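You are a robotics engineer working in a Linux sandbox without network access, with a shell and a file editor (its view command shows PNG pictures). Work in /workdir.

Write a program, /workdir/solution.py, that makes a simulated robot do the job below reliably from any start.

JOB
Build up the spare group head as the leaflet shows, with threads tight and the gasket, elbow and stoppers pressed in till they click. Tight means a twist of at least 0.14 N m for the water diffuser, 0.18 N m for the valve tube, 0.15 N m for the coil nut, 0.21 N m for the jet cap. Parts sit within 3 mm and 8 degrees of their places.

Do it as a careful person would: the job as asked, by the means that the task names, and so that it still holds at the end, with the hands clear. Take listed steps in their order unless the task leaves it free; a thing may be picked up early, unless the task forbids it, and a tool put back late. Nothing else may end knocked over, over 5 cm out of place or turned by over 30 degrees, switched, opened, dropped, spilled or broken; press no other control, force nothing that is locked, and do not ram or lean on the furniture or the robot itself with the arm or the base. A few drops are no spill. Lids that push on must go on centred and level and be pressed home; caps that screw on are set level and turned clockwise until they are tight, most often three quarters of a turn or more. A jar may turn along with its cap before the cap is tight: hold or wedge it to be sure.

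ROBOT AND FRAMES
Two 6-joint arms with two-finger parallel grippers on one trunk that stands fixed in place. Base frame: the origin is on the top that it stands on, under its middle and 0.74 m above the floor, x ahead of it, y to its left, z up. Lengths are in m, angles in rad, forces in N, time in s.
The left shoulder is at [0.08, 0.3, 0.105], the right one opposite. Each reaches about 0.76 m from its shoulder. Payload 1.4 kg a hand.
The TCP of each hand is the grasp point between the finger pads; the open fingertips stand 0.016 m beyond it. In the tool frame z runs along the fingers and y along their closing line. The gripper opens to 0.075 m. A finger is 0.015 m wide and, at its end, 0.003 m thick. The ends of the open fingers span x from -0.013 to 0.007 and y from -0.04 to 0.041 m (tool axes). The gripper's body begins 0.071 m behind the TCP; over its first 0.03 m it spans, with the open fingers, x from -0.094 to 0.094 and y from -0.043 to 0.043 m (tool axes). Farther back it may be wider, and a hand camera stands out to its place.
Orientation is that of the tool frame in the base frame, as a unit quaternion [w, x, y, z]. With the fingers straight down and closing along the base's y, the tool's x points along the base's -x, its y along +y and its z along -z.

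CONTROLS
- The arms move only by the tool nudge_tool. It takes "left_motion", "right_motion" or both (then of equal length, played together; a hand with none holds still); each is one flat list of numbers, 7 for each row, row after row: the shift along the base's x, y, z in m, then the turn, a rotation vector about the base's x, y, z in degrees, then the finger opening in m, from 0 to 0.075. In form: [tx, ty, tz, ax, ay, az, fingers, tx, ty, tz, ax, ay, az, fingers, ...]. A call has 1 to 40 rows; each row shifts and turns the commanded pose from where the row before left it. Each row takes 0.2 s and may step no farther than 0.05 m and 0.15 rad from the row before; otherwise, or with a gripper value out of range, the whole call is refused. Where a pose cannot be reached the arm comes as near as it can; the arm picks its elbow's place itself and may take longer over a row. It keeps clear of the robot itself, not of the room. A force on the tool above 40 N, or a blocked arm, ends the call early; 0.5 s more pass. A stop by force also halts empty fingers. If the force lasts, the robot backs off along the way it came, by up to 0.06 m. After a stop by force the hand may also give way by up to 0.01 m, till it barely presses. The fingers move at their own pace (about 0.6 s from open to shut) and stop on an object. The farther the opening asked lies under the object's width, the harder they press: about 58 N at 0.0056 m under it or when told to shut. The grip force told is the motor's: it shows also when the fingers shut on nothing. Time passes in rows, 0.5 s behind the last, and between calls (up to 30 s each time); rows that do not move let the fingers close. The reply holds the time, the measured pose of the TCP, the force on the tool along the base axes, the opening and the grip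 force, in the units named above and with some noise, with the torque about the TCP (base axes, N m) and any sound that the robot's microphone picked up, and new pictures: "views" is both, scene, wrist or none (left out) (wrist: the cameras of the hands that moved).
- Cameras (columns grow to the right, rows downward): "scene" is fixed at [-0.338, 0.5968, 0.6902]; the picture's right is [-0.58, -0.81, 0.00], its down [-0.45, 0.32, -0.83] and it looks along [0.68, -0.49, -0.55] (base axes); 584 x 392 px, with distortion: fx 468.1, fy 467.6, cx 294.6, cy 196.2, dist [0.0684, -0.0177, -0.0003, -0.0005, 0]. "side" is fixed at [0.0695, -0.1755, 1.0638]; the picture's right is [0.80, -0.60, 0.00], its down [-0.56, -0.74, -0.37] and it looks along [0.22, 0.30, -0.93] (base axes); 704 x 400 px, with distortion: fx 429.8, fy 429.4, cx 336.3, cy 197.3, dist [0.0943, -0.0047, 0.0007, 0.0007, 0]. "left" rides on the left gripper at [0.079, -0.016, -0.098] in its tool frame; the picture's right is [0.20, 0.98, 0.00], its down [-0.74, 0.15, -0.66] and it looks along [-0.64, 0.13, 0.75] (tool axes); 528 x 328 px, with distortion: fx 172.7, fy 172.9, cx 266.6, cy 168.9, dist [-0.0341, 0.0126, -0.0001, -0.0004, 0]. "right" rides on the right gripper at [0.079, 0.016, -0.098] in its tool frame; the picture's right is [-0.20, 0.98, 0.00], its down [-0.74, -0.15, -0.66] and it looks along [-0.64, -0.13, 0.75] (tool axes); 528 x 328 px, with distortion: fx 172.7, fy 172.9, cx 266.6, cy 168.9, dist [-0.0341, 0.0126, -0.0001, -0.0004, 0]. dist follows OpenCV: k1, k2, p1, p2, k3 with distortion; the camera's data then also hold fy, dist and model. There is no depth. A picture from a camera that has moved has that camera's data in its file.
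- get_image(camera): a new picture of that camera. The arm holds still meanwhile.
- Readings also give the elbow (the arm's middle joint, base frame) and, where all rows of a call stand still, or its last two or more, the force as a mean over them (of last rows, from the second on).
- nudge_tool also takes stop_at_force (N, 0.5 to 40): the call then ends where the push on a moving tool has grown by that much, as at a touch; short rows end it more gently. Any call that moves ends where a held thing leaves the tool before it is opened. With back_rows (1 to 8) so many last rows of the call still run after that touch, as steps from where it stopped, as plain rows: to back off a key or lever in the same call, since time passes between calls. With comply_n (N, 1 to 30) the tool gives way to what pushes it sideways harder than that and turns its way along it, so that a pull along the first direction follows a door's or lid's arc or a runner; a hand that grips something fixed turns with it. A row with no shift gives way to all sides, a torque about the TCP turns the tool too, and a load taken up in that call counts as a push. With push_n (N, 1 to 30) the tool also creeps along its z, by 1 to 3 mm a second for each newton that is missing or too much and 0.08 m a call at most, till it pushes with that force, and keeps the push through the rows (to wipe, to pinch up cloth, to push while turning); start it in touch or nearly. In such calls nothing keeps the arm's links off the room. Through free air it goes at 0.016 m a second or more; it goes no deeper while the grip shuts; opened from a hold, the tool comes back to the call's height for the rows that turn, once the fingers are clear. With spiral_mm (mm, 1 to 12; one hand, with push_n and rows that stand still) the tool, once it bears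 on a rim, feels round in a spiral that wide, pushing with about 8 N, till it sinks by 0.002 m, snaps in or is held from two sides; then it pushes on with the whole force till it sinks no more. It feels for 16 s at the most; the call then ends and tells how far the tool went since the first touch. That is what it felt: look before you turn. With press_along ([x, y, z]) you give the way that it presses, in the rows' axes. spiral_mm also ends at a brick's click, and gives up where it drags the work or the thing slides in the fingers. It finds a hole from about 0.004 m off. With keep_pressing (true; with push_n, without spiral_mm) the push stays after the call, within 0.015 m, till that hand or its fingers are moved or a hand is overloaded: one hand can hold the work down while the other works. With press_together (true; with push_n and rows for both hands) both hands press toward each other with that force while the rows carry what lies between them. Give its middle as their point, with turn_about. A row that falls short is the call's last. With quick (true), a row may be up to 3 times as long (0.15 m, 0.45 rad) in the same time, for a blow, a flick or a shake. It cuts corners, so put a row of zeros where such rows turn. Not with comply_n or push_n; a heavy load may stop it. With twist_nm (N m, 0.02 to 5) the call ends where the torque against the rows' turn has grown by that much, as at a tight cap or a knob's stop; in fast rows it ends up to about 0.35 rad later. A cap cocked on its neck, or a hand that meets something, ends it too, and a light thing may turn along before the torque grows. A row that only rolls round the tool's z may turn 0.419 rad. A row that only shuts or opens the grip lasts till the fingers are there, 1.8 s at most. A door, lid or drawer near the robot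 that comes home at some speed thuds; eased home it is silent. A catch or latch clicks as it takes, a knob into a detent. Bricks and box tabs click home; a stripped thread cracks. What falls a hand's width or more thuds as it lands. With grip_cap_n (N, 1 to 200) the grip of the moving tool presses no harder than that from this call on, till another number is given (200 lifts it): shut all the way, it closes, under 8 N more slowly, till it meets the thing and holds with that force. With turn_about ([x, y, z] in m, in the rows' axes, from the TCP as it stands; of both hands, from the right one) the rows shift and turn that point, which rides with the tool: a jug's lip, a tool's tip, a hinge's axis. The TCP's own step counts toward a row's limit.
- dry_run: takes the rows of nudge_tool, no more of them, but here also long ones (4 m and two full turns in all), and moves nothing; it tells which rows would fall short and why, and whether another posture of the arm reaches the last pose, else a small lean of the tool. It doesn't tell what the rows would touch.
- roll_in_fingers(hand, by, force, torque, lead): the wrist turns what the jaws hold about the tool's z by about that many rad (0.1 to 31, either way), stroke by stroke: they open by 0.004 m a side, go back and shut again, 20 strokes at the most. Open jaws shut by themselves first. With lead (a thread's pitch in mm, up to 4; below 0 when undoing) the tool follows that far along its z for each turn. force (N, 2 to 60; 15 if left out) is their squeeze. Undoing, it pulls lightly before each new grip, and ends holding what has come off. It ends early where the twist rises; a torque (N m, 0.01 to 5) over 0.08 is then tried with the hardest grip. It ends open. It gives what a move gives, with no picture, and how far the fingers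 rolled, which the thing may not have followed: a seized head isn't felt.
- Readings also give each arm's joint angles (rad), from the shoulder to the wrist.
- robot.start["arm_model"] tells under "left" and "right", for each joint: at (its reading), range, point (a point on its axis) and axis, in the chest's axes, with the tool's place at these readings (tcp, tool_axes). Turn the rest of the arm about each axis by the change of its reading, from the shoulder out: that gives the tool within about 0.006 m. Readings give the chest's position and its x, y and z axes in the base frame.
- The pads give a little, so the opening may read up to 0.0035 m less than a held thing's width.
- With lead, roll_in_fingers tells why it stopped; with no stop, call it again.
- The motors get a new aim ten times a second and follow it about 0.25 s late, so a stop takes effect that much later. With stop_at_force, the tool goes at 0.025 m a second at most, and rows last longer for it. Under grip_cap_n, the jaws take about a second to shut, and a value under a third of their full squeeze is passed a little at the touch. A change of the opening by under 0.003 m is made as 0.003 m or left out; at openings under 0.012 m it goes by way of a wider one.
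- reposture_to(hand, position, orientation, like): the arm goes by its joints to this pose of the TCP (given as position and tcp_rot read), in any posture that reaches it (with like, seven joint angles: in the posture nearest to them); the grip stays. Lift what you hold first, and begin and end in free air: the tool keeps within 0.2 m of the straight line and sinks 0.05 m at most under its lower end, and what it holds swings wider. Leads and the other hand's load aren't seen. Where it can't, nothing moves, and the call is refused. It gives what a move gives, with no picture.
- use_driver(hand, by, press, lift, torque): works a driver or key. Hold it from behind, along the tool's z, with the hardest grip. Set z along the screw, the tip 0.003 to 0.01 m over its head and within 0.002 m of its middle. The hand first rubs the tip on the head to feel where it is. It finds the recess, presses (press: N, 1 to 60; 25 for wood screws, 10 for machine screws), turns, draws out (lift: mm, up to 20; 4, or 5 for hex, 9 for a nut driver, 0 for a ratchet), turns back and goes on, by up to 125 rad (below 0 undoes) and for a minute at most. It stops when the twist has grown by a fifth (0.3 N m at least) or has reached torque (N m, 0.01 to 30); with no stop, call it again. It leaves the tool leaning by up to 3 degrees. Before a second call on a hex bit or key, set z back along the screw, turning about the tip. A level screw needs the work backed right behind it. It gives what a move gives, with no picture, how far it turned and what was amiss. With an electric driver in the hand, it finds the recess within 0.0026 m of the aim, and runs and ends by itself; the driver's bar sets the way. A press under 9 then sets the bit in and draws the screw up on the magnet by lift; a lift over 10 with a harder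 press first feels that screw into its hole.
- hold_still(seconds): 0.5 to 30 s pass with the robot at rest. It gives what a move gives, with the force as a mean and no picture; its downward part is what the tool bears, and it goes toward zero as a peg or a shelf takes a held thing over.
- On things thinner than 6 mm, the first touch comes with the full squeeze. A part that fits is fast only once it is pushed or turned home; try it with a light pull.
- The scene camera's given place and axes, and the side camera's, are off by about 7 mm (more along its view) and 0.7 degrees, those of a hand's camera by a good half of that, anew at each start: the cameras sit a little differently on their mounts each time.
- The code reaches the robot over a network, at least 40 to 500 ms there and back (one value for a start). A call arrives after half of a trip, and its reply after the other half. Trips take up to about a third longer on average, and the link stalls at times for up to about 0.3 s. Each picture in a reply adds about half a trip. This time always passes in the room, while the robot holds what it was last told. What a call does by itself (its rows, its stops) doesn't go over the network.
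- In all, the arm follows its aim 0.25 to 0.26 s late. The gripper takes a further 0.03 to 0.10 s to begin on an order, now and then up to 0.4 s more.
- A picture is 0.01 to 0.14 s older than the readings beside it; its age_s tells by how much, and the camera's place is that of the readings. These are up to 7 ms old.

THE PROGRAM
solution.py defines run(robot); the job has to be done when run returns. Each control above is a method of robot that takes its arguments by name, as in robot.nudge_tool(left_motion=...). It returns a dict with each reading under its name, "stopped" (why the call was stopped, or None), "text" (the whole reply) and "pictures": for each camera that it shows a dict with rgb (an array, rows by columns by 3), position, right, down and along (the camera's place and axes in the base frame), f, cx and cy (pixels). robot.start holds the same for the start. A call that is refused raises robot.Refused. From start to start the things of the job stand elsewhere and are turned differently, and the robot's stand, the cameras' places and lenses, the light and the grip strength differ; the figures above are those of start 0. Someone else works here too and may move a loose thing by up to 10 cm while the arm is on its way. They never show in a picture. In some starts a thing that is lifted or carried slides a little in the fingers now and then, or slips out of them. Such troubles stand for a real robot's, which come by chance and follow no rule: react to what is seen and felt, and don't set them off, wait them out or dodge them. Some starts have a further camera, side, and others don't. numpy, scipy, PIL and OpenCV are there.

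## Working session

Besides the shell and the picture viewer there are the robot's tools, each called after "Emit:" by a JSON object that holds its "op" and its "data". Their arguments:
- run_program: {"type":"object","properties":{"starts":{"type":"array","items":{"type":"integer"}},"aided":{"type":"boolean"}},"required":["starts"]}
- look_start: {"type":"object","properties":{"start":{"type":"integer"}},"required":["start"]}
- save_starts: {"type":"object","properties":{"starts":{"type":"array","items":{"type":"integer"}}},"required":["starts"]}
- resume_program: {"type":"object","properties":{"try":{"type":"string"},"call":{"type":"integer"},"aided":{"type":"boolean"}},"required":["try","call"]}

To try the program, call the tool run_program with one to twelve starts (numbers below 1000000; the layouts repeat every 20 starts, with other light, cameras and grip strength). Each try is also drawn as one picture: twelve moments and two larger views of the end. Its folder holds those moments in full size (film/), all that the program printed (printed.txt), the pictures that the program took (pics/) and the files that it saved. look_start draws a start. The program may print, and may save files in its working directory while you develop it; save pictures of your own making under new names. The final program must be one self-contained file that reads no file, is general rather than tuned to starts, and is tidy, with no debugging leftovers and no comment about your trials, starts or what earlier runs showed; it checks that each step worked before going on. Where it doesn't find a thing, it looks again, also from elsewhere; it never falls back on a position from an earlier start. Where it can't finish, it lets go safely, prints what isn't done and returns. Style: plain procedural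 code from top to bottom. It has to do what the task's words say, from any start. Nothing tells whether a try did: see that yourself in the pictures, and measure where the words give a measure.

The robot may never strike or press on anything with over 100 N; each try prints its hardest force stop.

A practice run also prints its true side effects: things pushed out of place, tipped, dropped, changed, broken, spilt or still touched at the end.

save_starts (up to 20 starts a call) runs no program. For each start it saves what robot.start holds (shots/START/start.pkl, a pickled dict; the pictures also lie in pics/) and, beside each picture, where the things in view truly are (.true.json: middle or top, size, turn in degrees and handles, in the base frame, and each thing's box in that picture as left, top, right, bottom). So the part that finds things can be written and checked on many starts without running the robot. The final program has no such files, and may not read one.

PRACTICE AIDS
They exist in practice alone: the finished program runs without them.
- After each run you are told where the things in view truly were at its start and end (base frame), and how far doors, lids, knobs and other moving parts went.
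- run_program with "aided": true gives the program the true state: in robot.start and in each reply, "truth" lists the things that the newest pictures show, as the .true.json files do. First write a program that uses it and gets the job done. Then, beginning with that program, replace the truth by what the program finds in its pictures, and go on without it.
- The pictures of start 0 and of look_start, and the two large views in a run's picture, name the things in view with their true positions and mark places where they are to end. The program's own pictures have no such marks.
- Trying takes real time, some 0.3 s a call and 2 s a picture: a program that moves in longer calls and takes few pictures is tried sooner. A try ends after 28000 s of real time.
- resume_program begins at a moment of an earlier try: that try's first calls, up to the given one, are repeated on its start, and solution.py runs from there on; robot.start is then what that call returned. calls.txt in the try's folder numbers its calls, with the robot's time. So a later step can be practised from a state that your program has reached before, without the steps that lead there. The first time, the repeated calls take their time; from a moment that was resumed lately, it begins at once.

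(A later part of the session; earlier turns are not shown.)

```bash
cd /workdir/dev/src; cat e_room.py f_survey.py
```

```text
# ---------------------------------------------------------------- the room
# Obstacles are kept as a map of heights. job.ground holds the furniture; the head, the trays and the parts are
# drawn on it, and the map is widened by three margins: for the fingertips, the fingers and the rest of the hand.

CELL, CORNER, CELLS = 2, np.array([-200, -800]), (800, 420)
MARGINS = np.array([2, 5, 11])


def cells(points):
    return (np.asarray(points)[..., :2] - CORNER) / CELL


def rim_points(solid):
    corners = circle(solid.middle, solid.radius, 0, 5)[:, :2] if solid.corners is None else solid.corners
    return out_of_solid(solid, np.array([[*corner, z] for corner in corners for z in (solid.low, solid.high)]))


def built():
    """The head's shape with the parts that are on it."""
    return HEAD + job.added


def loose(*without):
    """The shapes and poses of the parts that lie about."""
    return [(SHAPES[part.name], part.pose) for part in job.parts
            if part.pose is not None and not any(part is other for other in without)]


def partner(hand):
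    return job.hands[hand is job.hands[0]]


def map_room(hand, *without, least=0):
    """Draws the map afresh for this hand, without these parts."""
    heights = np.zeros(CELLS, "f4")
    for body in ("left tray", "right tray"):
        rim = np.round(cells(moved(body_pose(body), rim_points(TRAY[0])[::2]) * 0.98 + body_pose(body)[:3, 3] * 0.02))
        cv2.fillConvexPoly(heights, rim.astype("i4"), FLOOR)
        cv2.polylines(heights, [rim.astype("i4")], True, TRAY[0].high, 2)
    things = [(built(), body_pose("head")), (ROBOT, at()), (PARKED, at(*parking(partner(hand))[:2, 3]))]
    solids = [moved(pose, rim_points(solid)) for shape, pose in things + loose(*without) for solid in shape]
    for points in sorted(solids, key=lambda points: points[:, 2].max()):
        cv2.fillConvexPoly(heights, cv2.convexHull(np.round(cells(points)).astype("i4")), points[:, 2].max())
    heights = np.maximum(np.maximum(heights, least), job.ground)
    job.heights = np.array([cv2.dilate(heights, round_kernel(2 * margin)) + margin - 2 for margin in MARGINS])


def round_kernel(size):
    return cv2.getStructuringElement(cv2.MORPH_ELLIPSE, (int(size) // CELL | 1,) * 2)


def hand_points(hand, width):
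    """Points all over the hand, in the tool's frame, each with the number of its margin."""
    points = []
    for z in (15, 11, 8, 2, -4, -12, -20, -30, -40, -50, -62):
        front, back = np.interp(z, [-66, -36, 7, 15], [-92, -47, -7.5, -2]), np.interp(z, [10, 15], [7.5, 2])
        thick = np.interp(z, [-62, -16, 16], [27, 7.6, 3.3])
        points += [[x, side * (width / 2 + y), z, z < -4] for side in (1, -1)
                   for x in np.linspace(front, back, 3 - int(front) // 20)
                   for y in (0, np.interp(x, [front, max(front + 1, -8)], [3 + max(0, -z - 40), thick]))]
    body = grid(np.linspace(-94, 10, 6), np.linspace(-1, 1, 5) * max(43, width / 2 + 28), [-68, -104], [2])
    camera = grid([60, 80, 100], np.array([-23, 0, 23]) - 16 * hand.side, [-88, -128], [2])
    return np.vstack([points, body, camera])


def clearance(hand, poses, width, least_margin=0, load=None):
    """How high the hand, the wrist and the load stay above the map in each of these poses."""
    points = hand_points(hand, width)
    if load is not None:
        points = np.vstack([points, np.c_[load, np.zeros(len(load))]])
    motors = (arm_shape(hand, poses)[1][:, :, None] + [52, 52, 38] * np.vstack([np.eye(3)[:2], -np.eye(3)]))
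    places = np.hstack([points[:, :3] @ np.swapaxes(poses[:, :3, :3], 1, 2) + poses[:, None, :3, 3],
                        motors.reshape(len(poses), -1, 3)])
    margin = np.r_[np.maximum(points[:, 3], least_margin), [2] * 10].astype(int)
    index = np.clip(cells(places) + 0.5, 0, np.array(CELLS[::-1]) - 1).astype(int)
    return (places[..., 2] - job.heights[margin, index[..., 1], index[..., 0]]).min(1)


def load_points(hand):
    if hand.held is not None:
        return moved(hand.held.grip, np.vstack([rim_points(solid) for solid in SHAPES[hand.held.name]]))


def polar(hand, radius, swing, z, lean):
    return posture([*hand.base + radius * rotation([0, 0, np.radians(swing)])[:2, 0], z], swing, lean)


def route(hand, goal, width, margin):
    """The shortest way to the goal that keeps clear of everything, over two stops at the most."""
    start, load = where(hand), load_points(hand)
    stops = [raised(end, by) for end in (start, goal) for by in (25, 50, 80, 120)]
    stops += [polar(hand, radius, hand.side * swing, z, lean) for swing in range(-80, 61, 20)
              for radius, z, lean in ((200, 130, 0), (280, 120, 10), (360, 110, 15), (440, 110, 20), (520, 110, 30),
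                                      (240, 190, 20), (320, 180, 25), (400, 180, 25), (480, 170, 30))]
    tightest = min(0.5, reach_margin(hand, [start, goal]).min() - 2)
    stops = [start, goal] + [stop for stop in stops if reach_margin(hand, stop)[0] > tightest + 1.5]
    room = clearance(hand, np.array(stops), width, margin, load)
    known = {}

    def passable(first, second):
        if first != second and (first, second) not in known:
            poses = np.array(steps(hand, stops[first], stops[second], 8))
            ends = [room[end] if end < 2 else 0 for end in (first, second)]
            near = [norm(poses[:, :2, 3] - stops[end][:2, 3], axis=1) < 6 for end in (first, second)]
            least = np.minimum(0, np.minimum(ends[0] * near[0], ends[1] * near[1]) - 3 * (near[0] | near[1]))
            known[first, second] = (reach_margin(hand, poses).min() > tightest
                                    and (clearance(hand, poses, width, margin, load) >= least).all())
        return first == second or known[first, second]

    places = np.array([[*stop[:3, 3], *60 * stop[:2, 0]] for stop in stops])
    apart = norm(places[:, None] - places, axis=2) + 30 * (1 - np.eye(len(stops)))
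    for pair in np.argsort(apart[0][:, None] + apart + apart[1], axis=None):
        first, second = divmod(pair, len(stops))
        if passable(0, first) and passable(second, 1) and passable(first, second):
            return [stops[stop] for stop in dict.fromkeys([first, second, 1]) if stop]
    return None


def parking(hand):
    return polar(hand, 240, 45 * hand.side, 170, 10)


def parked(hand):
    return norm(where(hand)[:3, 3] - parking(hand)[:3, 3]) < 30


def travel(hand, goal, width=None, alone=False, **options):
    """Takes the hand to the goal by a clear way, after parking the other one."""
    if not alone:
        park(partner(hand))
    widest = opening(hand) if width is None else max(width, opening(hand))
    for least, margin in ((32, 2), (0, 1)):
        map_room(hand, hand.held, least=least)
        stops = route(hand, goal, widest, margin)
        if stops:
            note_sag(hand)
            return move(hand, *[stop for stop in stops[:-1] for _ in range(2)], goal, width=width, **options)
    raise Trouble("no clear way for the %s arm" % hand.name)


def park(hand):
    if not parked(hand):
        travel(hand, parking(hand), alone=True)


def strain(hand, poses, width, rise):
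    """How awkward each tool pose is, with the way down to it from this height; inf where it is impossible."""
    cost = np.zeros(len(poses))
    for height in np.linspace(0, rise, 2 + int(rise / 20)):
        lifted = at(z=height) @ poses
        margin, room = reach_margin(hand, lifted), clearance(hand, lifted, width)
        spare = clearance(hand, at(z=8) @ lifted, width + 6, 1)
        cost = np.maximum(cost, np.where((margin > 1.5) & (room > 0), 0, np.inf)
                          + np.maximum(7 - margin, 0) + np.clip(5 - spare, 0, 20) / 3)
    cost += 4 * (clearance(hand, at(x=25) @ poses, width) < -150)
    angles = np.degrees(arm_shape(hand, poses)[0])
    lean = np.degrees(np.arccos(np.clip(-poses[:, 2, 2], -1, 1)))
    return cost + np.abs(angles[:, 4]) / 15 + (angles[:, 5] / 60) ** 2 + lean / 16 + (lean / 14) ** 2


# ---------------------------------------------------------------- finding the head and the trays

# Where the left hand looks from: x, y, z, heading, lean, opening. The right hand does the mirror image.
LOOKOUTS = [(300, 300, 140, 0, 0, 75), (270, 460, 150, 0, 0, 75), (250, 480, 150, 70, 0, 75), (245, 330, 140, 20, 0, 30),
            (300, 360, 130, -85, 0, 75), (290, 170, 130, -100, 0, 75), (270, 140, 140, 0, 0, 75),
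            (230, 100, 110, -40, 25, 30), (200, 100, 130, 20, 0, 75), (290, 260, 160, 40, 15, 75)]


def chroma(colours):
    """Green against red and blue against green, whatever the brightness."""
    return np.diff(np.log(colours + 8), axis=-1)


def map_points(z, every=2):
    rows, columns = np.mgrid[:CELLS[0]:every, :CELLS[1]:every]
    return np.dstack([CORNER[0] + CELL * columns, CORNER[1] + CELL * rows, z + 0 * rows])


def glimpse(view, points, farthest=520):
    """The picture's colours at these points, and how much each counts."""
    ahead = moved(inv(view.camera), points)
    spots = pixels(view, ahead)
    distance = norm(ahead, axis=-1)
    weight = nearest(view.free, spots) * (ahead[..., 2] > 0.4 * distance) * (distance < farthest) * (250 / distance) ** 3
    return sample(view.image, spots), weight


def learn_tint(hand, views):
    """Notes the table's colour, which is the greenest around, as this hand's camera shows it."""
    points = grid(np.arange(120, 380, 8), np.arange(-500, 500, 8), [0])
    tints = np.vstack([chroma(colours[weight > 0]) for colours, weight in (glimpse(view, points) for view in views)])
    green = tints[:, 0] - tints[:, 1]
    hand.tint = np.median(tints[green > np.percentile(green, 70)], axis=0)
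    for _ in range(3):
        hand.tint = np.median(tints[norm(tints - hand.tint, axis=1) < 0.06], axis=0)


def table_and_blue(view, points):
    """Whether the points look like the table, whether like the trays and the head's plate, and their weights."""
    colours, weight = glimpse(view, points)
    tint = chroma(colours) - view.hand.tint
    return norm(tint, axis=-1) < 0.075, (tint[..., 1] > 0.11) & (tint[..., 0] > -0.17), weight


def colour_maps(views):
    total = np.zeros((3, *map_points(0).shape[:2]), "f4")
    for view in views:
        table, blue, weight = table_and_blue(view, map_points(4))
        total += weight * np.array([table, blue, 1 + 0 * weight])
    return total[:2] / (total[2] + 0.05), total[2] / (total[2] + 0.05)


def best_rectangle(inside, around, halves, allowed):
    """The pose of the rectangle that is best filled by one map and framed by the other."""
    offsets = 2 * CELL * np.dstack(np.mgrid[-42:43, -42:43][::-1])
    best = -np.inf, None
    for yaw in range(-90, 90, 4):
        beyond = (np.abs(offsets @ at(yaw=yaw)[:2, :2]) - halves).max(2)
        kernels = [mask / mask.sum() for mask in (beyond < 0, (beyond > 0) & (beyond < 20))]
        merit = allowed * (cv2.filter2D(inside, -1, kernels[0]) + cv2.filter2D(around, -1, kernels[1]) / 2)
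        cell = np.unravel_index(merit.argmax(), merit.shape)
        best = max(best, (merit[cell], at(*map_points(0)[cell], yaw)), key=lambda choice: choice[0])
    return best[1]


def body_shape(body):
    return built() if body == "head" else TRAY


def in_sight(view, body):
    """How much of the body the picture shows, weighted by how near it is."""
    corners = body_shape(body)[0].corners
    points = grid(*np.linspace(corners.min(0), corners.max(0), 9).T, [10])
    return np.minimum(glimpse(view, moved(body_pose(body), points))[1], 1).mean()


def adjust(views, bodies, method, reaches):
    """Fits the calibration and the bodies' places to all the pictures at once."""
    belief, before = inv(job.doubt), job.state
    for reach in reaches:
        square, pull = belief.copy(), belief @ (before - job.state)
        for view in views:
            place_view(view)
            for body in bodies:
                if in_sight(view, body) > 0.05:
                    slopes, noise = body_doubt(view, body)
                    more = method(view, body_shape(body), body_pose(body), reach)
                    share = slopes.T @ inv(more[0] @ noise + np.eye(6) * max(1, reach / 2) ** 2 * 4)
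                    square, pull = square + share @ more[0] @ slopes, pull + share @ more[1]
        job.state = job.state + np.linalg.solve(square, pull)
    job.doubt = inv(square)
    for view in views:
        place_view(view)


def likeness(views, body, pose, method):
    """How well a body that is put at this pose can be laid on the three pictures that show it best."""
    total = 0
    put_body(body, pose, 10, 4)
    for view in sorted(views, key=lambda view: -in_sight(view, body))[:3]:
        slopes, noise = body_doubt(view, body)
        total += fit([view], body_shape(body), pose, slopes @ job.doubt @ slopes.T + noise, (25, 20, 12, 8, 5, 3), method=method).total
    return total


def find_bodies(views, bodies, radius):
    """Finds these bodies afresh, this far from where they were: roughly by colour, then exactly by their edges."""
    (table, blue), known = colour_maps(views)
    points, filled = map_points(0), known - table + blue / 2
    near = (points[..., 0] > 150) & (points[..., 0] < 420)
    for body, side in (("left tray", 1), ("right tray", -1), ("head", 0)):
        if body in bodies:
            allowed = near & (side * points[..., 1] > 60 if side else np.abs(points[..., 1]) < 300)
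            allowed &= norm(points - body_pose(body)[:3, 3], axis=2) < radius
            rough = best_rectangle(blue if side else filled, table, body_shape(body)[0].corners.max(0), allowed)
            ways = [rough, rough @ at(yaw=90)][:1 + abs(side)]
            put_body(body, max(ways, key=lambda pose: likeness(views, body, pose, by_colour)), 15, 6)
        filled[(np.abs(moved(inv(body_pose(body)), points)[..., :2]) < TRAY[0].corners.max(0)).all(2)] = 0
    adjust(views, bodies, by_colour, (30, 25, 20, 15, 10, 7, 5, 4, 3))
    if "head" in bodies:
        near = [view for view in views if in_sight(view, "head") > 0.15]
        ways = [sum(fit([view], built(), body_pose("head") @ at(yaw=yaw), spread(2, 2, 2, 0.5, 0.5, 0.5)).total
                    for view in near) for yaw in (0, 180)]
        job.state[BODIES["head"]][2] += np.pi * np.argmax(ways)
        adjust(near, ["head"], by_edges, (3, 2, 2))
    for view in views:
        place_view(view)


def within(body, points, grow=0):
    half = body_shape(body)[0].corners.max(0)
    return (np.abs(moved(inv(body_pose(body)), points)[..., :2]) < half + grow).all(-1)


def map_ground(views):
    """Maps the furniture: whatever else covers the table, and the bench that begins behind its far edge."""
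    points, votes = map_points(0, 1), 0
    for view in views:
        table, _, weight = table_and_blue(view, points)
        votes += table * np.minimum(weight, 0.5)
    table = cv2.morphologyEx((votes > 0.3).astype("u1"), cv2.MORPH_OPEN, round_kernel(10))
    _, labels, sizes, _ = cv2.connectedComponentsWithStats(table)
    table = labels == 1 + sizes[1:, cv2.CC_STAT_AREA].argmax()
    x, y = points[..., 0], points[..., 1]
    ends = [np.median((x * table).max(1)[np.abs(y[:, 0] - middle) < 150]) for middle in (-200, 200)]
    beyond = x - np.mean(ends) - y * (ends[1] - ends[0]) / 400
    covered = ~table & (beyond < 0) & (x > 130) & ~np.any([within(body, points, 8) for body in BODIES], axis=0)
    covered = cv2.dilate(cv2.morphologyEx(covered.astype("u1"), cv2.MORPH_OPEN, round_kernel(50)), round_kernel(10))
    inside = CELL * cv2.distanceTransform(covered, cv2.DIST_L2, 3)
    job.ground = np.maximum(covered * np.clip(38 + inside / 2, 48, 105), 400 * (beyond > 22)).astype("f4")
    job.bare = (job.ground == 0) & (beyond < 0) & (x > 110)


def steady(view):
    """Shifts the picture's camera a little, so that the bodies in it lie exactly where they are known to be."""
    belief, tool, shift = inv(2 * JITTER), view.tool, np.zeros(6)
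    bodies = [body for body in BODIES if in_sight(view, body) > 0.05]
    for reach in (5, 3, 2):
        square, pull = belief.copy(), -belief @ shift
        for body in bodies:
            across = -carry_twist(inv(body_pose(body)) @ view.tool)
            more = by_colour(view, body_shape(body), body_pose(body), reach)
            square, pull = square + across.T @ more[0] @ across / 2, pull + across.T @ more[1] / 2
        shift += np.linalg.solve(square, pull)
        view.tool = tool @ twist(shift)
        view.camera = view.tool @ view.mount


def best_views(views, place, most=5):
    points = place + grid([-12, 12], [-12, 12], [12])
    weights = [(glimpse(view, points)[1] * visible(view, points)).mean() for view in views]
    return [views[index] for index in np.argsort(weights)[::-1][:most] if weights[index] > 0.2]
```

```bash
cd /workdir/dev/src; cat f_tracing.py h_job.py
```

```text
# ---------------------------------------------------------------- finding the parts

MIDDLE = np.array([280, 0, 0])
LIKELY, SURE = 0.36, 0.55


def height_of(name):
    return max(solid.high for solid in SHAPES[name] if solid.frame is None)


def girth_of(name):
    return max(solid.radius for solid in SHAPES[name])


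def period_of(name):
    """After how many degrees a part looks the same again; nought if it is round."""
    return next(360 if how.keyed else how.turn for how in LEAFLET if how.name == name)


def support(points):
    """The height of what a part would stand on."""
    return np.select([within("head", points), within("left tray", points) | within("right tray", points)],
                     [HEAD[0].high, FLOOR], 0)


def hue(views, name, poses):
    """How well the colours fit the part's own in each pose, from nought to one."""
    solid, own = SHAPES[name][0], np.array(TINTS.get(name, PLAIN))
    radius = (solid.hole + solid.radius) / 2 if solid.hole else solid.radius * (0.75 if name == "valve tube" else 0.4)
    spots = circle(solid.middle, radius, solid.high - 1, 99)[::2, :3]
    points = spots @ np.swapaxes(poses[:, :3, :3], 1, 2) + poses[:, None, :3, 3]
    total, count = np.zeros(len(poses)), 1
    for view in views:
        colours, weight = glimpse(view, points)
        weight = weight * visible(view, points)
        miss = norm(chroma(colours) - view.hand.tint - own, axis=-1) / (0.05 + 0.3 * norm(own - PLAIN))
        total, count = total + ((weight > 0) * np.exp(-miss ** 2 / 2)).sum(1), count + (weight > 0).sum(1)
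    return total / count


def resting(name, tilt):
    """The pose of a part that is tipped by this angle and rests on a level top, with its middle over the origin."""
    pose = twist([0, 0, 0, 0, np.radians(tilt), 0]) @ at(z=-height_of(name) / 2)
    return raised(pose, -min(moved(pose, rim_points(solid))[:, 2].min() for solid in SHAPES[name]))


def on_its_side(name):
    return resting(name, 98 if name == "valve tube" else 90)


def ways_to_rest(name, tumbled):
    """The poses in which a part may rest on a level top at the origin."""
    ways = [at(yaw=yaw) for yaw in {0: [0], 60: [0, 30], 360: [0, 22, 45, 67]}[period_of(name)]]
    if tumbled:
        return ([at(yaw=yaw) @ on_its_side(name) for yaw in range(0, 360, 15)]
                + [way @ resting(name, 180) for way in ways if name in TOP_HEAVY])
    return ways + [at(z=PEG_TOP - FLOOR)] * (height_of(name) < 4)


def polish(views, name, pose, sigma=2):
    """Lays a part that rests at a known height on the pictures."""
    shape, period, standing = SHAPES[name], period_of(name), abs(pose[2, 2]) > 0.7
    place, turned = at(*pose[:3, 3]), at(*-pose[:3, 3]) @ pose
    yaws = wrap(np.arange(0, period or 1, 7.5), period or 1) if standing else span(10, 5)
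    for _ in range(2):
        tries = [place @ at(*shift) @ turned for shift in grid(span(1.5 * sigma, 1), span(1.5 * sigma, 1))]
        total, count = scores(views, shape, place @ turned, tries, 3)
        place = at(*tries[np.argmax(total / np.sqrt(count + 10))][:3, 3])
        if len(yaws) == 1:
            break
        tries = [at(yaw=yaw) @ turned for yaw in yaws]
        turned = max(tries, key=lambda turn: np.subtract(*scores(views, shape, place @ turn, [place @ turn], 3) * np.c_[1, 0.1].T))
        yaws = span(5, 5)
    level = carry_twist(inv(turned))
    doubt = level @ spread(sigma, sigma, 0.5, 0.3, 0.3, 5 if period or not standing else 0.01) @ level.T
    found = fit(views, shape, place @ turned, doubt, (2, 1.5, 1.5))
    found.merit = found.match + 0.35 * hue(views, name, found.pose[None])[0]
    return found


def either_way_up(views, name, pose):
    """Lays a part on the pictures; one that can stand on its head is tried both ways up."""
    poses = [pose]
    if name in TOP_HEAVY and abs(pose[2, 2]) > 0.7:
        poses.append(pose @ resting(name, 180))
    return max((polish(views, name, one) for one in poses), key=lambda found: found.total / np.sqrt(found.count + 10))


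def vacant(part, places):
    """Whether the other parts leave room for this one at these places."""
    free = np.ones(len(places), bool)
    for other in job.parts:
        if other is not part and other.pose is not None:
            apart = norm(places[:, :2] - middle_of(other)[:2], axis=1)
            free &= apart > girth_of(other.name) * 0.8 + girth_of(part.name) * 0.7
    return free


def free_places(part, middle, radius):
    """The places near the middle where the part may stand."""
    places = grid(span(radius, 3), span(radius, 3), [0]) + [*middle[:2], 0]
    places = places[nearest(job.bare, cells(places))]
    places[:, 2] = support(places)
    barred = within("head", places, -8)
    if part.handled:
        barred = hidden(built()[1:], np.array([0, 0, 1e5]), moved(inv(body_pose("head")), places), 3)
    return places[vacant(part, places) & ~barred]


def middle_of(part):
    return moved(part.pose, [0, 0, height_of(part.name) / 2])


def sightings(views, part, places, tumbled=False, most=5):
    """The likeliest poses of the part among these places, the best first."""
    shape, rough = SHAPES[part.name], []
    tiles, labels = np.unique(places[:, :2] // 75, axis=0, return_inverse=True)
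    for label in range(len(tiles)):
        own = places[labels.ravel() == label]
        near = best_views(views, own.mean(0), 4)
        for way in ways_to_rest(part.name, tumbled) if near else []:
            poses = np.tile(way, (len(own), 1, 1))
            poses[:, :3, 3] += own
            colour = hue(near, part.name, poses)
            poses, colour = poses[colour > 0.12], colour[colour > 0.12]
            if len(poses):
                total, count = scores(near, shape, at(*own.mean(0)) @ way, poses, max(3, girth_of(part.name) / 3))
                merit = total / (count + 10) + 0.2 * colour
                rough += [(merit[index], poses[index]) for index in np.argsort(-merit)[:12]]
    found = []
    for _, pose in sorted(rough, key=lambda choice: -choice[0]):
        if len(found) < most and all(norm(pose[:3, 3] - other.pose[:3, 3]) > 7 for other in found):
            found.append(either_way_up(best_views(views, pose[:3, 3]), part.name, pose))
    return sorted(found, key=lambda one: -one.merit)


def candidates(views, part, middle, radius):
    """The likeliest poses of the part near the middle, upright or tumbled, the best first."""
    places = free_places(part, middle, radius)
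    found = sightings(views, part, places)
    if height_of(part.name) > girth_of(part.name) * 1.3 and (part.handled or not found or found[0].merit < SURE):
        found += sightings(views, part, places, tumbled=True)
    return sorted(found, key=lambda one: -one.merit)


def find_parts(views, parts):
    """Shares out the sightings among these parts so that they agree best all told."""
    offers = [(found, row) for row, part in enumerate(parts) for found in candidates(views, part, MIDDLE, 700)]
    offers = sorted((offer for offer in offers if offer[0].merit > LIKELY), key=lambda offer: -offer[0].merit)
    places = np.array([moved(found.pose, [0, 0, height_of(parts[row].name) / 2])[:2] for found, row in offers])
    merits, chosen = np.zeros((len(parts), len(offers))), {}
    for place, (found, row) in zip(places[::-1], offers[::-1]):
        site = np.argmax(norm(places - place, axis=1) < 16)
        merits[row, site], chosen[row, site] = found.merit, found
    for row, site in sorted(zip(*linear_sum_assignment(-merits)), key=lambda pair: -merits[pair]):
        if merits[row, site] and vacant(parts[row], chosen[row, site].pose[None, :3, 3])[0]:
            parts[row].pose = chosen[row, site].pose
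            FOUND(parts[row], chosen[row, site])  #dev


def prepare(views):
    """Makes the pictures ready for finding parts in them."""
    for view in views:
        steady(view)
        view.blockers = [(built(), body_pose("head"))]
    return views


def survey():
    """Looks the table over with both hands, calibrates them, and finds the head, the trays and the parts."""
    views = [new_view(hand, job.reply) for hand in job.hands]
    for hand in job.hands:
        own = []
        for x, y, z, heading, lean, width in LOOKOUTS:
            own.append(look(hand, posture([x, hand.side * y, z], hand.side * heading, lean), width=width, pace=45))
        move(hand, parking(hand), pace=45)
        calibrate_mount(hand, own[:5])
        for view in own:
            aim_view(view)
        learn_tint(hand, own)
        views += own
    for view in views:
        aim_view(view)
    find_bodies(views, BODIES, 1000)
    map_ground(views)
    prepare(views)
    for names in BY_SIZE:
        find_parts(views, [part for part in job.parts if part.name in names])


def look_around(places, turns=(-70, 0, 70)):
    """Pictures of these places from several sides, each by the nearest empty hand."""
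    views = []
    for place, turn in itertools.product(places, turns):
        hand = min(job.hands, key=lambda hand: (hand.held is not None, norm(place[:2] - hand.base)))
        radial = bearing(place[:2] - hand.base)
        choices = grid(np.arange(170, 520, 25), span(30, 7.5), place[2] + np.array([80, 100, 125, 155]), [-15, 0, 15, 30])
        poses = np.array([posture(polar(hand, out, radial + swing, z, 0)[:3, 3], radial + turn, lean)
                          for out, swing, z, lean in choices])
        ahead = (inv(poses @ hand.camera) @ [*place, 1])[:, :3]
        cost = norm(ahead, axis=1) + 250 * norm(ahead / norm(ahead, axis=1)[:, None] - [0, -0.3, 0.954], axis=1)
        map_room(hand, least=50)
        cost[~(reach_margin(hand, poses) > 3) | (clearance(hand, poses, 75, 2) < 5)] = np.inf
        if np.isfinite(cost.min()):
            views.append(new_view(hand, travel(hand, poses[cost.argmin()], 75, rest=2, views="wrist")))
    return views


def find_again(body):
    """Finds a body that has been moved, and takes along the parts that were on it."""
    before = body_pose(body)
    riders = [part for part in job.parts if part.pose is not None and within(body, middle_of(part))]
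    find_bodies(look_around(before[:3, 3] + grid([0], [-70, 70], [30])), [body], 140)
    if body != "head":
        put_body(body, body_pose(body) @ at(yaw=180 * (before[:2, 0] @ body_pose(body)[:2, 0] < 0)), 1.5, 0.7)
    for part in riders:
        part.pose = body_pose(body) @ inv(before) @ part.pose
    note("  found again", body, (body_pose(body) - before)[:2, 3].round(), round(yaw_of(inv(before) @ body_pose(body))))  #dev


def search_views(places):
    """Looks round these places, and goes after any body that is not where it was."""
    views = look_around([np.array([*place[:2], 15]) for place in places])
    for body in BODIES:
        showing = [view for view in views if in_sight(view, body) > 0.25]
        if showing and all(observe(view, body) is None for view in showing):
            find_again(body)
    return prepare(views)


def look_for(part):
    """Searches for a part ever more widely from where it was last, and looks closely at whatever resembles it."""
    part.pose, last, best = None, part.last, SimpleNamespace(merit=LIKELY, pose=None)
    ring = last + np.array([[0, 130, 0], [0, -130, 0], [-100, 0, 0]])
    everywhere = grid([250], [-480, -330, -170, 0, 170, 330, 480], [0])
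    for places, radius in (([last], 125), (ring, 250), (everywhere, 1000)):
        for found in candidates(search_views(places), part, last, radius)[:3]:
            place = found.pose[:3, 3]
            if len(places) == 1 and norm((place - last)[:2]) < 5:
                found.merit += 0.12
            elif found.merit > 0.3 and (len(places) > 1 or norm((place - last)[:2]) > 45):
                found = max(candidates(search_views([place]), part, place, 25), key=lambda one: one.merit, default=best)
            note("  candidate", found.pose if found.pose is None else found.pose[:3, 3].round(), "%.2f" % found.merit, true_local(part.name))  #dev
            best = max(best, found, key=lambda one: one.merit)
            if best.merit > SURE:
                break
        if best.merit > SURE:
            break
    if best.pose is None:
        raise Trouble("the %s is nowhere to be seen" % part.name)
    part.pose, part.seen_closely = best.pose, True
    FOUND(part, best)  #dev


def sight_head(view):
    """Returns the head's pose as this picture shows it."""
    shift = observe(view, "head")
    if shift is None:
        believed = body_pose("head")
        put_body("head", seek([view], built(), believed, span(18, 2), span(18, 2), span(9, 1.5), spacing=6), 2, 1)
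        shift = observe(view, "head")
        if shift is None:
            put_body("head", believed, 2, 1)
            job.head_lost = True
            raise Trouble("the head is not where it was")
    return shift @ body_pose("head")


# ---------------------------------------------------------------- the job

def fetch(part):
    """Finds the part and takes it with a hand that can fit it, by way of the table if need be."""
    for _ in range(6):
        if part.pose is None:
            look_for(part)
        part.last = middle_of(part)
        plan = None if upturned(part) else plan_carry(part, seats(part), approach_of(part.how) + 8)
        direct = plan is not None and plan.cost < 45
        if not direct:
            plan = plan_relay(part)
        note(" plan", job.robot.n, plan.hand.name, "cost %.1f lean %.0f" % (plan.cost, 180 - tilt_of(plan.hold)), "direct" if direct else plan.target[:3, 3])  #dev
        if pick_up(plan.hand, part, plan.hold):
            if direct:
                return plan.hand, inv(body_pose("head")) @ plan.target
            put_down(plan.hand, plan.target)
    raise Trouble("the %s could not be fetched" % part.name)


def add_to_head(part):
    """Makes a fitted part a piece of the head's shape."""
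    how = part.how
    for solid in SHAPES[part.name]:
        points = moved(how.seat, rim_points(solid))
        low, high = points.min(0), points.max(0)
        if how.keyed:
            job.added.append(box(low[0], high[0], low[1], high[1], low[2], high[2], "", solid.hole))
        else:
            edges = solid.edges.replace("b", "") if solid.corners is None else ""
            job.added.append(disc(solid.radius, low[2], high[2], edges, solid.hole, *how.seat[:2, 3]))
    job.parts = [other for other in job.parts if other is not part]


def back_off(hand, part):
    """Stops pushing, opens the fingers unless they hold the part, and lifts the hand."""
    for _ in range(3):
        try:
            move(hand, where(hand), pace=6, rest=4)
            if hand.held is not None and opening(hand) < part.how.width - 5:
                part.last, hand.held = where(hand)[:3, 3], None
            if hand.held is None:
                play(hand, [], min(75, max(opening(hand), part.how.width) + 8), rest=3)
            now = where(hand)
            goals = [at(*now[:3, 3] + [0, 0, rise], yaw) @ frame(now[:3, :3], 0) for rise in (25, 12, 0) for yaw in (0, 8, -8)]
            return move(hand, goals[np.argmax(np.minimum(reach_margin(hand, goals), 0.5))], pace=10)
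        except (Trouble, job.robot.Refused):
            continue


def back_off_both(part):
    for hand in job.hands:
        if not parked(hand) or hand.held is not None:
            back_off(hand, part)


def recover(part):
    """Gets the hands clear after a step that went wrong, and notes whether the part has been lost."""
    back_off_both(part)
    if part.misses > 1:
        part.misses, part.placed, part.pose = 0, False, None
    if job.head_lost:
        job.head_lost = False
        find_again("head")


def fit_part(part):
    """One step of the leaflet. After a mishap it goes on from wherever the part then is."""
    how, hand, seat, refused = part.how, None, None, 0
    for attempt in range(8):
        try:
            if attempt:
                recover(part)
            if hand is not None and hand.held is not None and (seat is None or refused > 1 or part.askew):
                set_aside(hand)
            if part.placed and attempt and not part.clicked:
                inspect(part, [])
            if not part.placed:
                if hand is None or hand.held is None:
                    hand, seat, refused = None, None, 0
                    hand, seat = fetch(part)
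                refused += 1
                insert(hand, seat)
            if how.collar:
                hand = centre(part)
            if how.press is not None and not part.clicked:
                hand = press(part)
            if how.torque:
                screw(part)
            elif not part.clicked:
                inspect(part, [look(hand, raised(where(hand), 30), pace=10)])
            return add_to_head(part)
        except (Trouble, job.robot.Refused) as trouble:
            note("TROUBLE", job.robot.n, trouble, true_local(part.name))  #dev
            hand = next((one for one in job.hands if one.held is not None), hand)
            reason = trouble
    back_off_both(part)
    raise Trouble(reason)


def start_job(robot):
    job.robot, job.reply, job.clicks, job.added, job.head_lost = robot, dict(robot.start), 0, [], False
    start_calibration()
    job.hands = [new_hand("left", 0), new_hand("right", 1)]
    job.parts = [SimpleNamespace(name=how.name, how=how, pose=None, last=MIDDLE, seen_closely=False, handled=False,
                                 deeper=0, askew=False, placed=False, turned=0, misses=0, clicked=False, votes=None)
                 for how in LEAFLET]


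def finish():
    """Puts down what a hand still holds and takes both hands away from the work."""
    for hand in job.hands:
        if hand.held is not None:
            set_aside(hand)
    for hand in job.hands:
        park(hand)


def run(robot):
    start_job(robot)
    try:
        survey()
        for part in list(job.parts):
            STEP(part)  #dev
            fit_part(part)
            DONE(part)  #dev
        print("The group head is built up.")
    except (Trouble, robot.Refused) as trouble:
        print("Stopped because %s. Not fitted: %s." % (trouble, ", ".join(part.name for part in job.parts)))
    try:
        finish()
    except (Trouble, robot.Refused) as trouble:
        print("The hands could not be put away: %s." % trouble)
```

```bash
cd /workdir/dev/src; sed -n 1,290p g_handling.py
```

```text
# ---------------------------------------------------------------- planning a carry

TOPPLE = 112


def lies(part):
    return abs(part.pose[2, 2]) < 0.7


def upturned(part):
    return part.pose[2, 2] <= -0.7


def is_thin(part):
    return height_of(part.name) < 4


def leans_for(part):
    """The angles between the fingers and the part's axis that are worth trying."""
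    if upturned(part):
        return [side * lean for side in (1, -1) for lean in (140, 146, 152)]
    if lies(part):
        return [side * lean for side in (1, -1) for lean in (45, 50, 55, 60, 65, 70, 80, 90, 100)]
    return [0, 5, 10, 15, 20, 25, 30, 35, 40, -10, -20]


def grips(part, lean, lift):
    """The tool's poses, in the part's frame, in which it may hold the part."""
    how, headings = part.how, np.arange(0, 360, 10)
    if lies(part):
        headings = bearing(part.pose[2, :2]) + np.array([0, 180])
    elif how.turn == 180:
        headings = np.add.outer([90, 270], span(30, 15)).ravel()
    elif how.turn:
        headings = np.arange(0, 360, how.turn) + 90
    return np.array([posture([0, 0, how.hold], heading, lean) @ at(0, aside, how.depth - TIP - lift)
                     for heading in headings for aside in {how.aside, -how.aside}])


def pick_strain(hand, part, poses):
    return strain(hand, poses, min(75, part.how.width + 9), 30)


def place_strain(hand, part, poses, rise):
    return strain(hand, at(z=4) @ poses, part.how.width + 5, rise)


def pick_costs(hand, part):
    """For each lean of the tool, the grips with which the hand can take the part, and their costs."""
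    choices = []
    for lean in leans_for(part):
        for lift in (0, 1.5, 3, 4.5):
            holds = grips(part, lean, lift)
            cost = pick_strain(hand, part, part.pose @ holds) + 2 * lift
            if part.how.keyed:
                cost += np.abs([wrap(yaw_of(hold) - 90, part.how.turn) for hold in holds]) / 4
            usable = np.flatnonzero(np.isfinite(cost)) if part.how.keyed else np.argsort(cost)[:1]
            choices += [(cost[index], holds[index]) for index in usable if np.isfinite(cost[index])]
            if np.isfinite(cost.min()):
                break
    return sorted(choices, key=lambda choice: choice[0])


def tipped_under(name, tilt, hold):
    """A part's pose on a level top, tipped by this angle and spun so that the grip is above it."""
    return resting(name, tilt) @ at(yaw=-bearing(hold[:2, 2]))


def plan_carry(part, targets, rise, onward=0):
    """The least awkward way to take the part to one of the targets, coming down on it from this height.
    An upturned part is tipped only so far that it falls on its side there."""
    best = SimpleNamespace(cost=np.inf)
    for hand in job.hands:
        map_room(hand, part)
        for pick, hold in pick_costs(hand, part):
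            if pick < best.cost:
                ends = targets @ inv(on_its_side(part.name)) @ tipped_under(part.name, TOPPLE, hold) if upturned(part) else targets
                cost = pick + place_strain(hand, part, ends @ hold, rise) + onward
                if cost.min() < best.cost:
                    best = SimpleNamespace(cost=cost.min(), hand=hand, hold=hold, target=ends[cost.argmin()])
    return best


def seats(part):
    """The poses in which the fingers may leave the part on the head."""
    how = part.how
    return np.array([body_pose("head") @ how.seat @ at(z=how.drop, yaw=yaw) for yaw in range(0, 1 if how.keyed else 360, 10)])


def approach_of(how):
    """From how high above the place where it is let go a part is brought down on the head."""
    return how.entry - how.seat[2, 3] - how.drop + 3


def resting_places(part, level):
    """Poses on the bare table, well clear of everything, for a part that rests at the origin in the level pose."""
    map_room(job.hands[0], part)
    places = grid(np.arange(150, 420, 25), np.arange(-300, 301, 25), [0])
    room = cv2.distanceTransform(((job.heights[0] == 0) & job.bare).astype("u1"), cv2.DIST_L2, 3) * CELL
    places = places[nearest(room, cells(places)) > girth_of(part.name) + 18]
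    return np.array([at(*place, yaw) @ level for place in places for yaw in range(0, 360, 20)]).reshape(-1, 4, 4)


def plan_relay(part):
    """A carry to a place on the table from which the part can then be fitted."""
    middle = middle_of(part)
    level = on_its_side(part.name) if upturned(part) else at(-middle[0], -middle[1], -support(middle)) @ part.pose
    later, poses = SimpleNamespace(how=part.how, pose=level), resting_places(part, level)
    onward = np.full(len(poses), np.inf)
    for hand, lean in itertools.product(job.hands if len(poses) else [], leans_for(later)):
        map_room(hand, part)
        for hold in grips(later, lean, 3 if is_thin(part) else 1.5)[:None if lies(later) or part.how.keyed else 1]:
            fitting = place_strain(hand, part, seats(part) @ hold, approach_of(part.how) + 8).min()
            if fitting < np.inf:
                onward = np.minimum(onward, fitting + pick_strain(hand, part, poses @ hold))
    plan = plan_carry(part, poses[onward < np.inf], 30, onward[onward < np.inf]) if np.isfinite(onward).any() else None
    if plan is None or plan.cost == np.inf:
        raise Trouble("neither arm can bring the %s to the head" % part.name)
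    return plan


# ---------------------------------------------------------------- picking up and putting down

def refit(view, part, guess):
    """Fits a resting part in a close picture; it may have shifted and turned."""
    view.blockers = loose(part)
    found = polish([view], part.name, guess, 4)
    if found.match < 0.35:
        farther = polish([view], part.name, guess, 10)
        found = farther if farther.match > found.match + 0.15 else found
    found.turn = np.degrees(untwist(found.pose @ inv(guess))[5])
    found.pose = at(*found.pose[:3, 3], found.turn) @ frame(guess[:3, :3], 0)
    return found


def sight_part(view, part):
    """Fits a resting part at the height at which the same picture shows the tray or the head."""
    body = max(BODIES, key=lambda body: in_sight(view, body))
    view.blockers = loose(part)
    shift = observe(view, body) if in_sight(view, body) > 0.1 else None
    place = part.pose[:3, 3]
    return refit(view, part, part.pose if shift is None else at(*moved(shift, place) - place) @ part.pose)


def vote_yaw(view, part, pose):
    """Adds this picture's say on how a keyed part is turned to that of the earlier ones. Returns the correction."""
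    yaws, shifts = span(12, 1), [at(*shift) for shift in grid(span(1, 0.5), span(1, 0.5))]
    for index, yaw in enumerate(yaws):
        turned = pose @ at(yaw=yaw)
        total, count = scores([view], SHAPES[part.name], turned, turned @ shifts, 1)
        part.votes[index] += (total - count / 10).max()
    best = yaws[part.votes.argmax()]
    part.votes = np.roll(part.votes, -best)
    return at(yaw=best)


def tips_over_foot(part, tool, width):
    """How far the fingertips are above the part's lowest point."""
    tips = [[x, side * width / 2, z] for x, z in ((0, TIP), (7, 10), (-7, 7.4)) for side in (1, -1)]
    return moved(tool, tips)[:, 2].min() - min(moved(part.pose, rim_points(solid))[:, 2].min() for solid in SHAPES[part.name])


def feel_top(hand, part, hold):
    """Stands the open fingertips on the top beside a low part, which tells its true height, and centres them on it."""
    for again in range(3):
        if again:
            settle(hand, raised(part.pose @ hold, 5), 0.7, 3)
        lower(hand, raised(part.pose @ hold, -12), 4, 7.5)
        view = look(hand)
        part.pose = raised(part.pose, tips_over_foot(part, view.tool, view.width))
        found = refit(view, part, part.pose)
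        DEBUG(view, part, found, "feel")  #dev
        part.pose = found.pose if found.match > 0.2 else part.pose
        if norm((part.pose @ hold - view.tool)[:2, 3]) < 1.5 + again / 2:
            break


def holds_part(hand, part):
    return part.how.width - 5 < opening(hand) < part.how.width * 1.16 + 2


def pick_up(hand, part, hold):
    """Takes the part. Returns False without touching it if it lies otherwise than the grip was planned for."""
    how = part.how
    travel(hand, raised(part.pose @ hold, 32), min(75, how.width + 12))
    note_sag(hand)
    view = look(hand, raised(part.pose @ hold, 32), pace=8)
    found = sight_part(view, part)
    DEBUG(view, part, found, "pick")  #dev
    trusted, part.seen_closely = part.seen_closely, False
    if found.match < 0.2 and not trusted:
        part.pose = None
        raise Trouble("the %s is not where it was" % part.name)
    shifted = norm(found.pose[:3, 3] - part.pose[:3, 3])
    part.pose = found.pose if found.match > 0.1 else part.pose
    if found.match > 0.2 and (abs(found.turn) > 15 or shifted > 9):
        return False
    if how.keyed:
        part.votes = np.zeros(25)
        part.pose = part.pose @ vote_yaw(view, part, part.pose)
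    goal = raised(part.pose @ hold, -part.deeper)
    settle(hand, raised(goal, 12), 0.7, 3)
    on_peg = is_thin(part) and part.pose[2, 3] > support(middle_of(part)) + 6
    if tips_over_foot(part, goal, how.width) < 4 and not on_peg and (is_thin(part) or tilt_of(part.pose) > 45):
        feel_top(hand, part, hold)
    else:
        move(hand, goal, pace=5)
        settle(hand, goal, 0.7, 3)
    view = look(hand, width=0, rest=8, grip_cap_n=how.squeeze)
    note("  gripped", job.robot.n, round(opening(hand), 1), job.reply[hand.name + "_grasp_force"], (where(hand)[:3, 3] - goal[:3, 3]).round(1))  #dev
    if not holds_part(hand, part):
        part.deeper = min(part.deeper + 1.5, 3) * on_peg
        part.pose = part.pose if part.deeper else None
        raise Trouble("the fingers missed the %s" % part.name)
    guess = view.tool @ at(0, (inv(hold) - inv(view.tool) @ part.pose)[1, 3], 0) @ inv(view.tool) @ part.pose
    if how.keyed:
        guess = guess @ vote_yaw(view, part, guess)
    held = carry_twist(inv(guess) @ frame(view.tool[:3, :3], guess[:3, 3]))
    found = fit([view], SHAPES[part.name], guess, held @ spread(0.8, 0.2, 0.3, 0.2, 0.5, (4 if how.turn == 60 else 0.5)) @ held.T)
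    DEBUG(view, part, found, "low")  #dev
    hand.held, part.grip, part.pose, part.handled = part, inv(view.tool) @ found.pose, None, True
    part.askew = False
    see_load(hand, look(hand, raised(where(hand), 32), pace=10))
    return True


def see_load(hand, view):
    """Checks that the part is still in the fingers, and follows it if it sits otherwise in them than believed."""
    part = hand.held
    shape, pose = SHAPES[part.name], view.tool @ part.grip
    if not holds_part(hand, part):
        raise Trouble("the %s has slipped out" % part.name)
    ahead = at(yaw=yaw_of(view.tool))[:3, 0]
    shifts = [way * ahead for way in np.r_[0, -1.5:3.6:0.5]] + [[0, 0, -slide] for slide in np.arange(2, 12, 0.5)]
    total, count = scores([view], shape, pose, [at(*shift) @ pose for shift in shifts])
    merits = total / (count + 10)
    DEBUG(view, part, SimpleNamespace(pose=pose, match=merits[0], count=count[0]), "held %s:%.2f" % (np.round([np.dot(shifts[merits.argmax()], ahead), shifts[merits.argmax()][2]], 1), merits.max()))  #dev
    if merits.max() > max(0.25, merits[0] + 0.1):
        part.grip = inv(view.tool) @ at(*shifts[merits.argmax()]) @ pose
    if part.how.keyed:
        part.grip = part.grip @ vote_yaw(view, part, view.tool @ part.grip)


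def see_tilt(hand, view):
    """Checks that a ring has not tipped in the fingers."""
    part = hand.held
    middle, tilts = at(*moved(part.grip, [0, 0, part.how.hold])), span(63, 9)
    holds = [middle @ twist([0, 0, 0, 0, np.radians(tilt), 0]) @ inv(middle) @ part.grip for tilt in tilts]
    view.blockers = [([solid for solid in built() if solid.radius < 11], body_pose("head"))]
    merits = [fit([view], SHAPES[part.name], view.tool @ hold, spread(1, 1, 1, 1, 1, 0.01)).match for hold in holds]
    note("  tilts", np.round(merits, 2), true_local(part.name))  #dev
    if abs(tilts[np.argmax(merits)]) > 25 and max(merits) > merits[len(tilts) // 2] + 0.1:
        part.grip, part.askew = holds[np.argmax(merits)], True
        raise Trouble("the %s has tipped in the fingers" % part.name)


def release(hand):
    """Takes the strain off and opens the fingers."""
    part = hand.held
    relax(hand)
    part.pose, hand.held = where(hand) @ part.grip, None
    part.last = middle_of(part)
    play(hand, [], min(75, opening(hand) + 8), rest=3)
    note("  open", job.robot.n, true_local(part.name))  #dev


def put_down(hand, pose):
    part = hand.held
    see_load(hand, new_view(hand, travel(hand, raised(pose, 32) @ inv(part.grip), rest=2, views="wrist")))
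    settle(hand, raised(pose, 12) @ inv(part.grip), 1, 3)
    lower(hand, raised(pose, -5) @ inv(part.grip))
    release(hand)
    part.pose = at(*part.pose[:2, 3] - pose[:2, 3]) @ pose if tilt_of(pose) < 30 else None
    move(hand, raised(where(hand), 35), pace=10)


def set_aside(hand):
    """Puts the held part down on the table, upright if the arm can manage that."""
    part, hold = hand.held, inv(hand.held.grip)
    for tilt in (0, 90, TOPPLE, 180):
        poses = resting_places(part, tipped_under(part.name, tilt, hold))
        map_room(hand, part)
        cost = place_strain(hand, part, poses @ hold, 30) + norm(poses[:, :3, 3] - where(hand)[:3, 3], axis=1) / 50
        if np.isfinite(cost).any():
            return put_down(hand, poses[cost.argmin()])
    raise Trouble("there is no place to put the %s down" % part.name)
```

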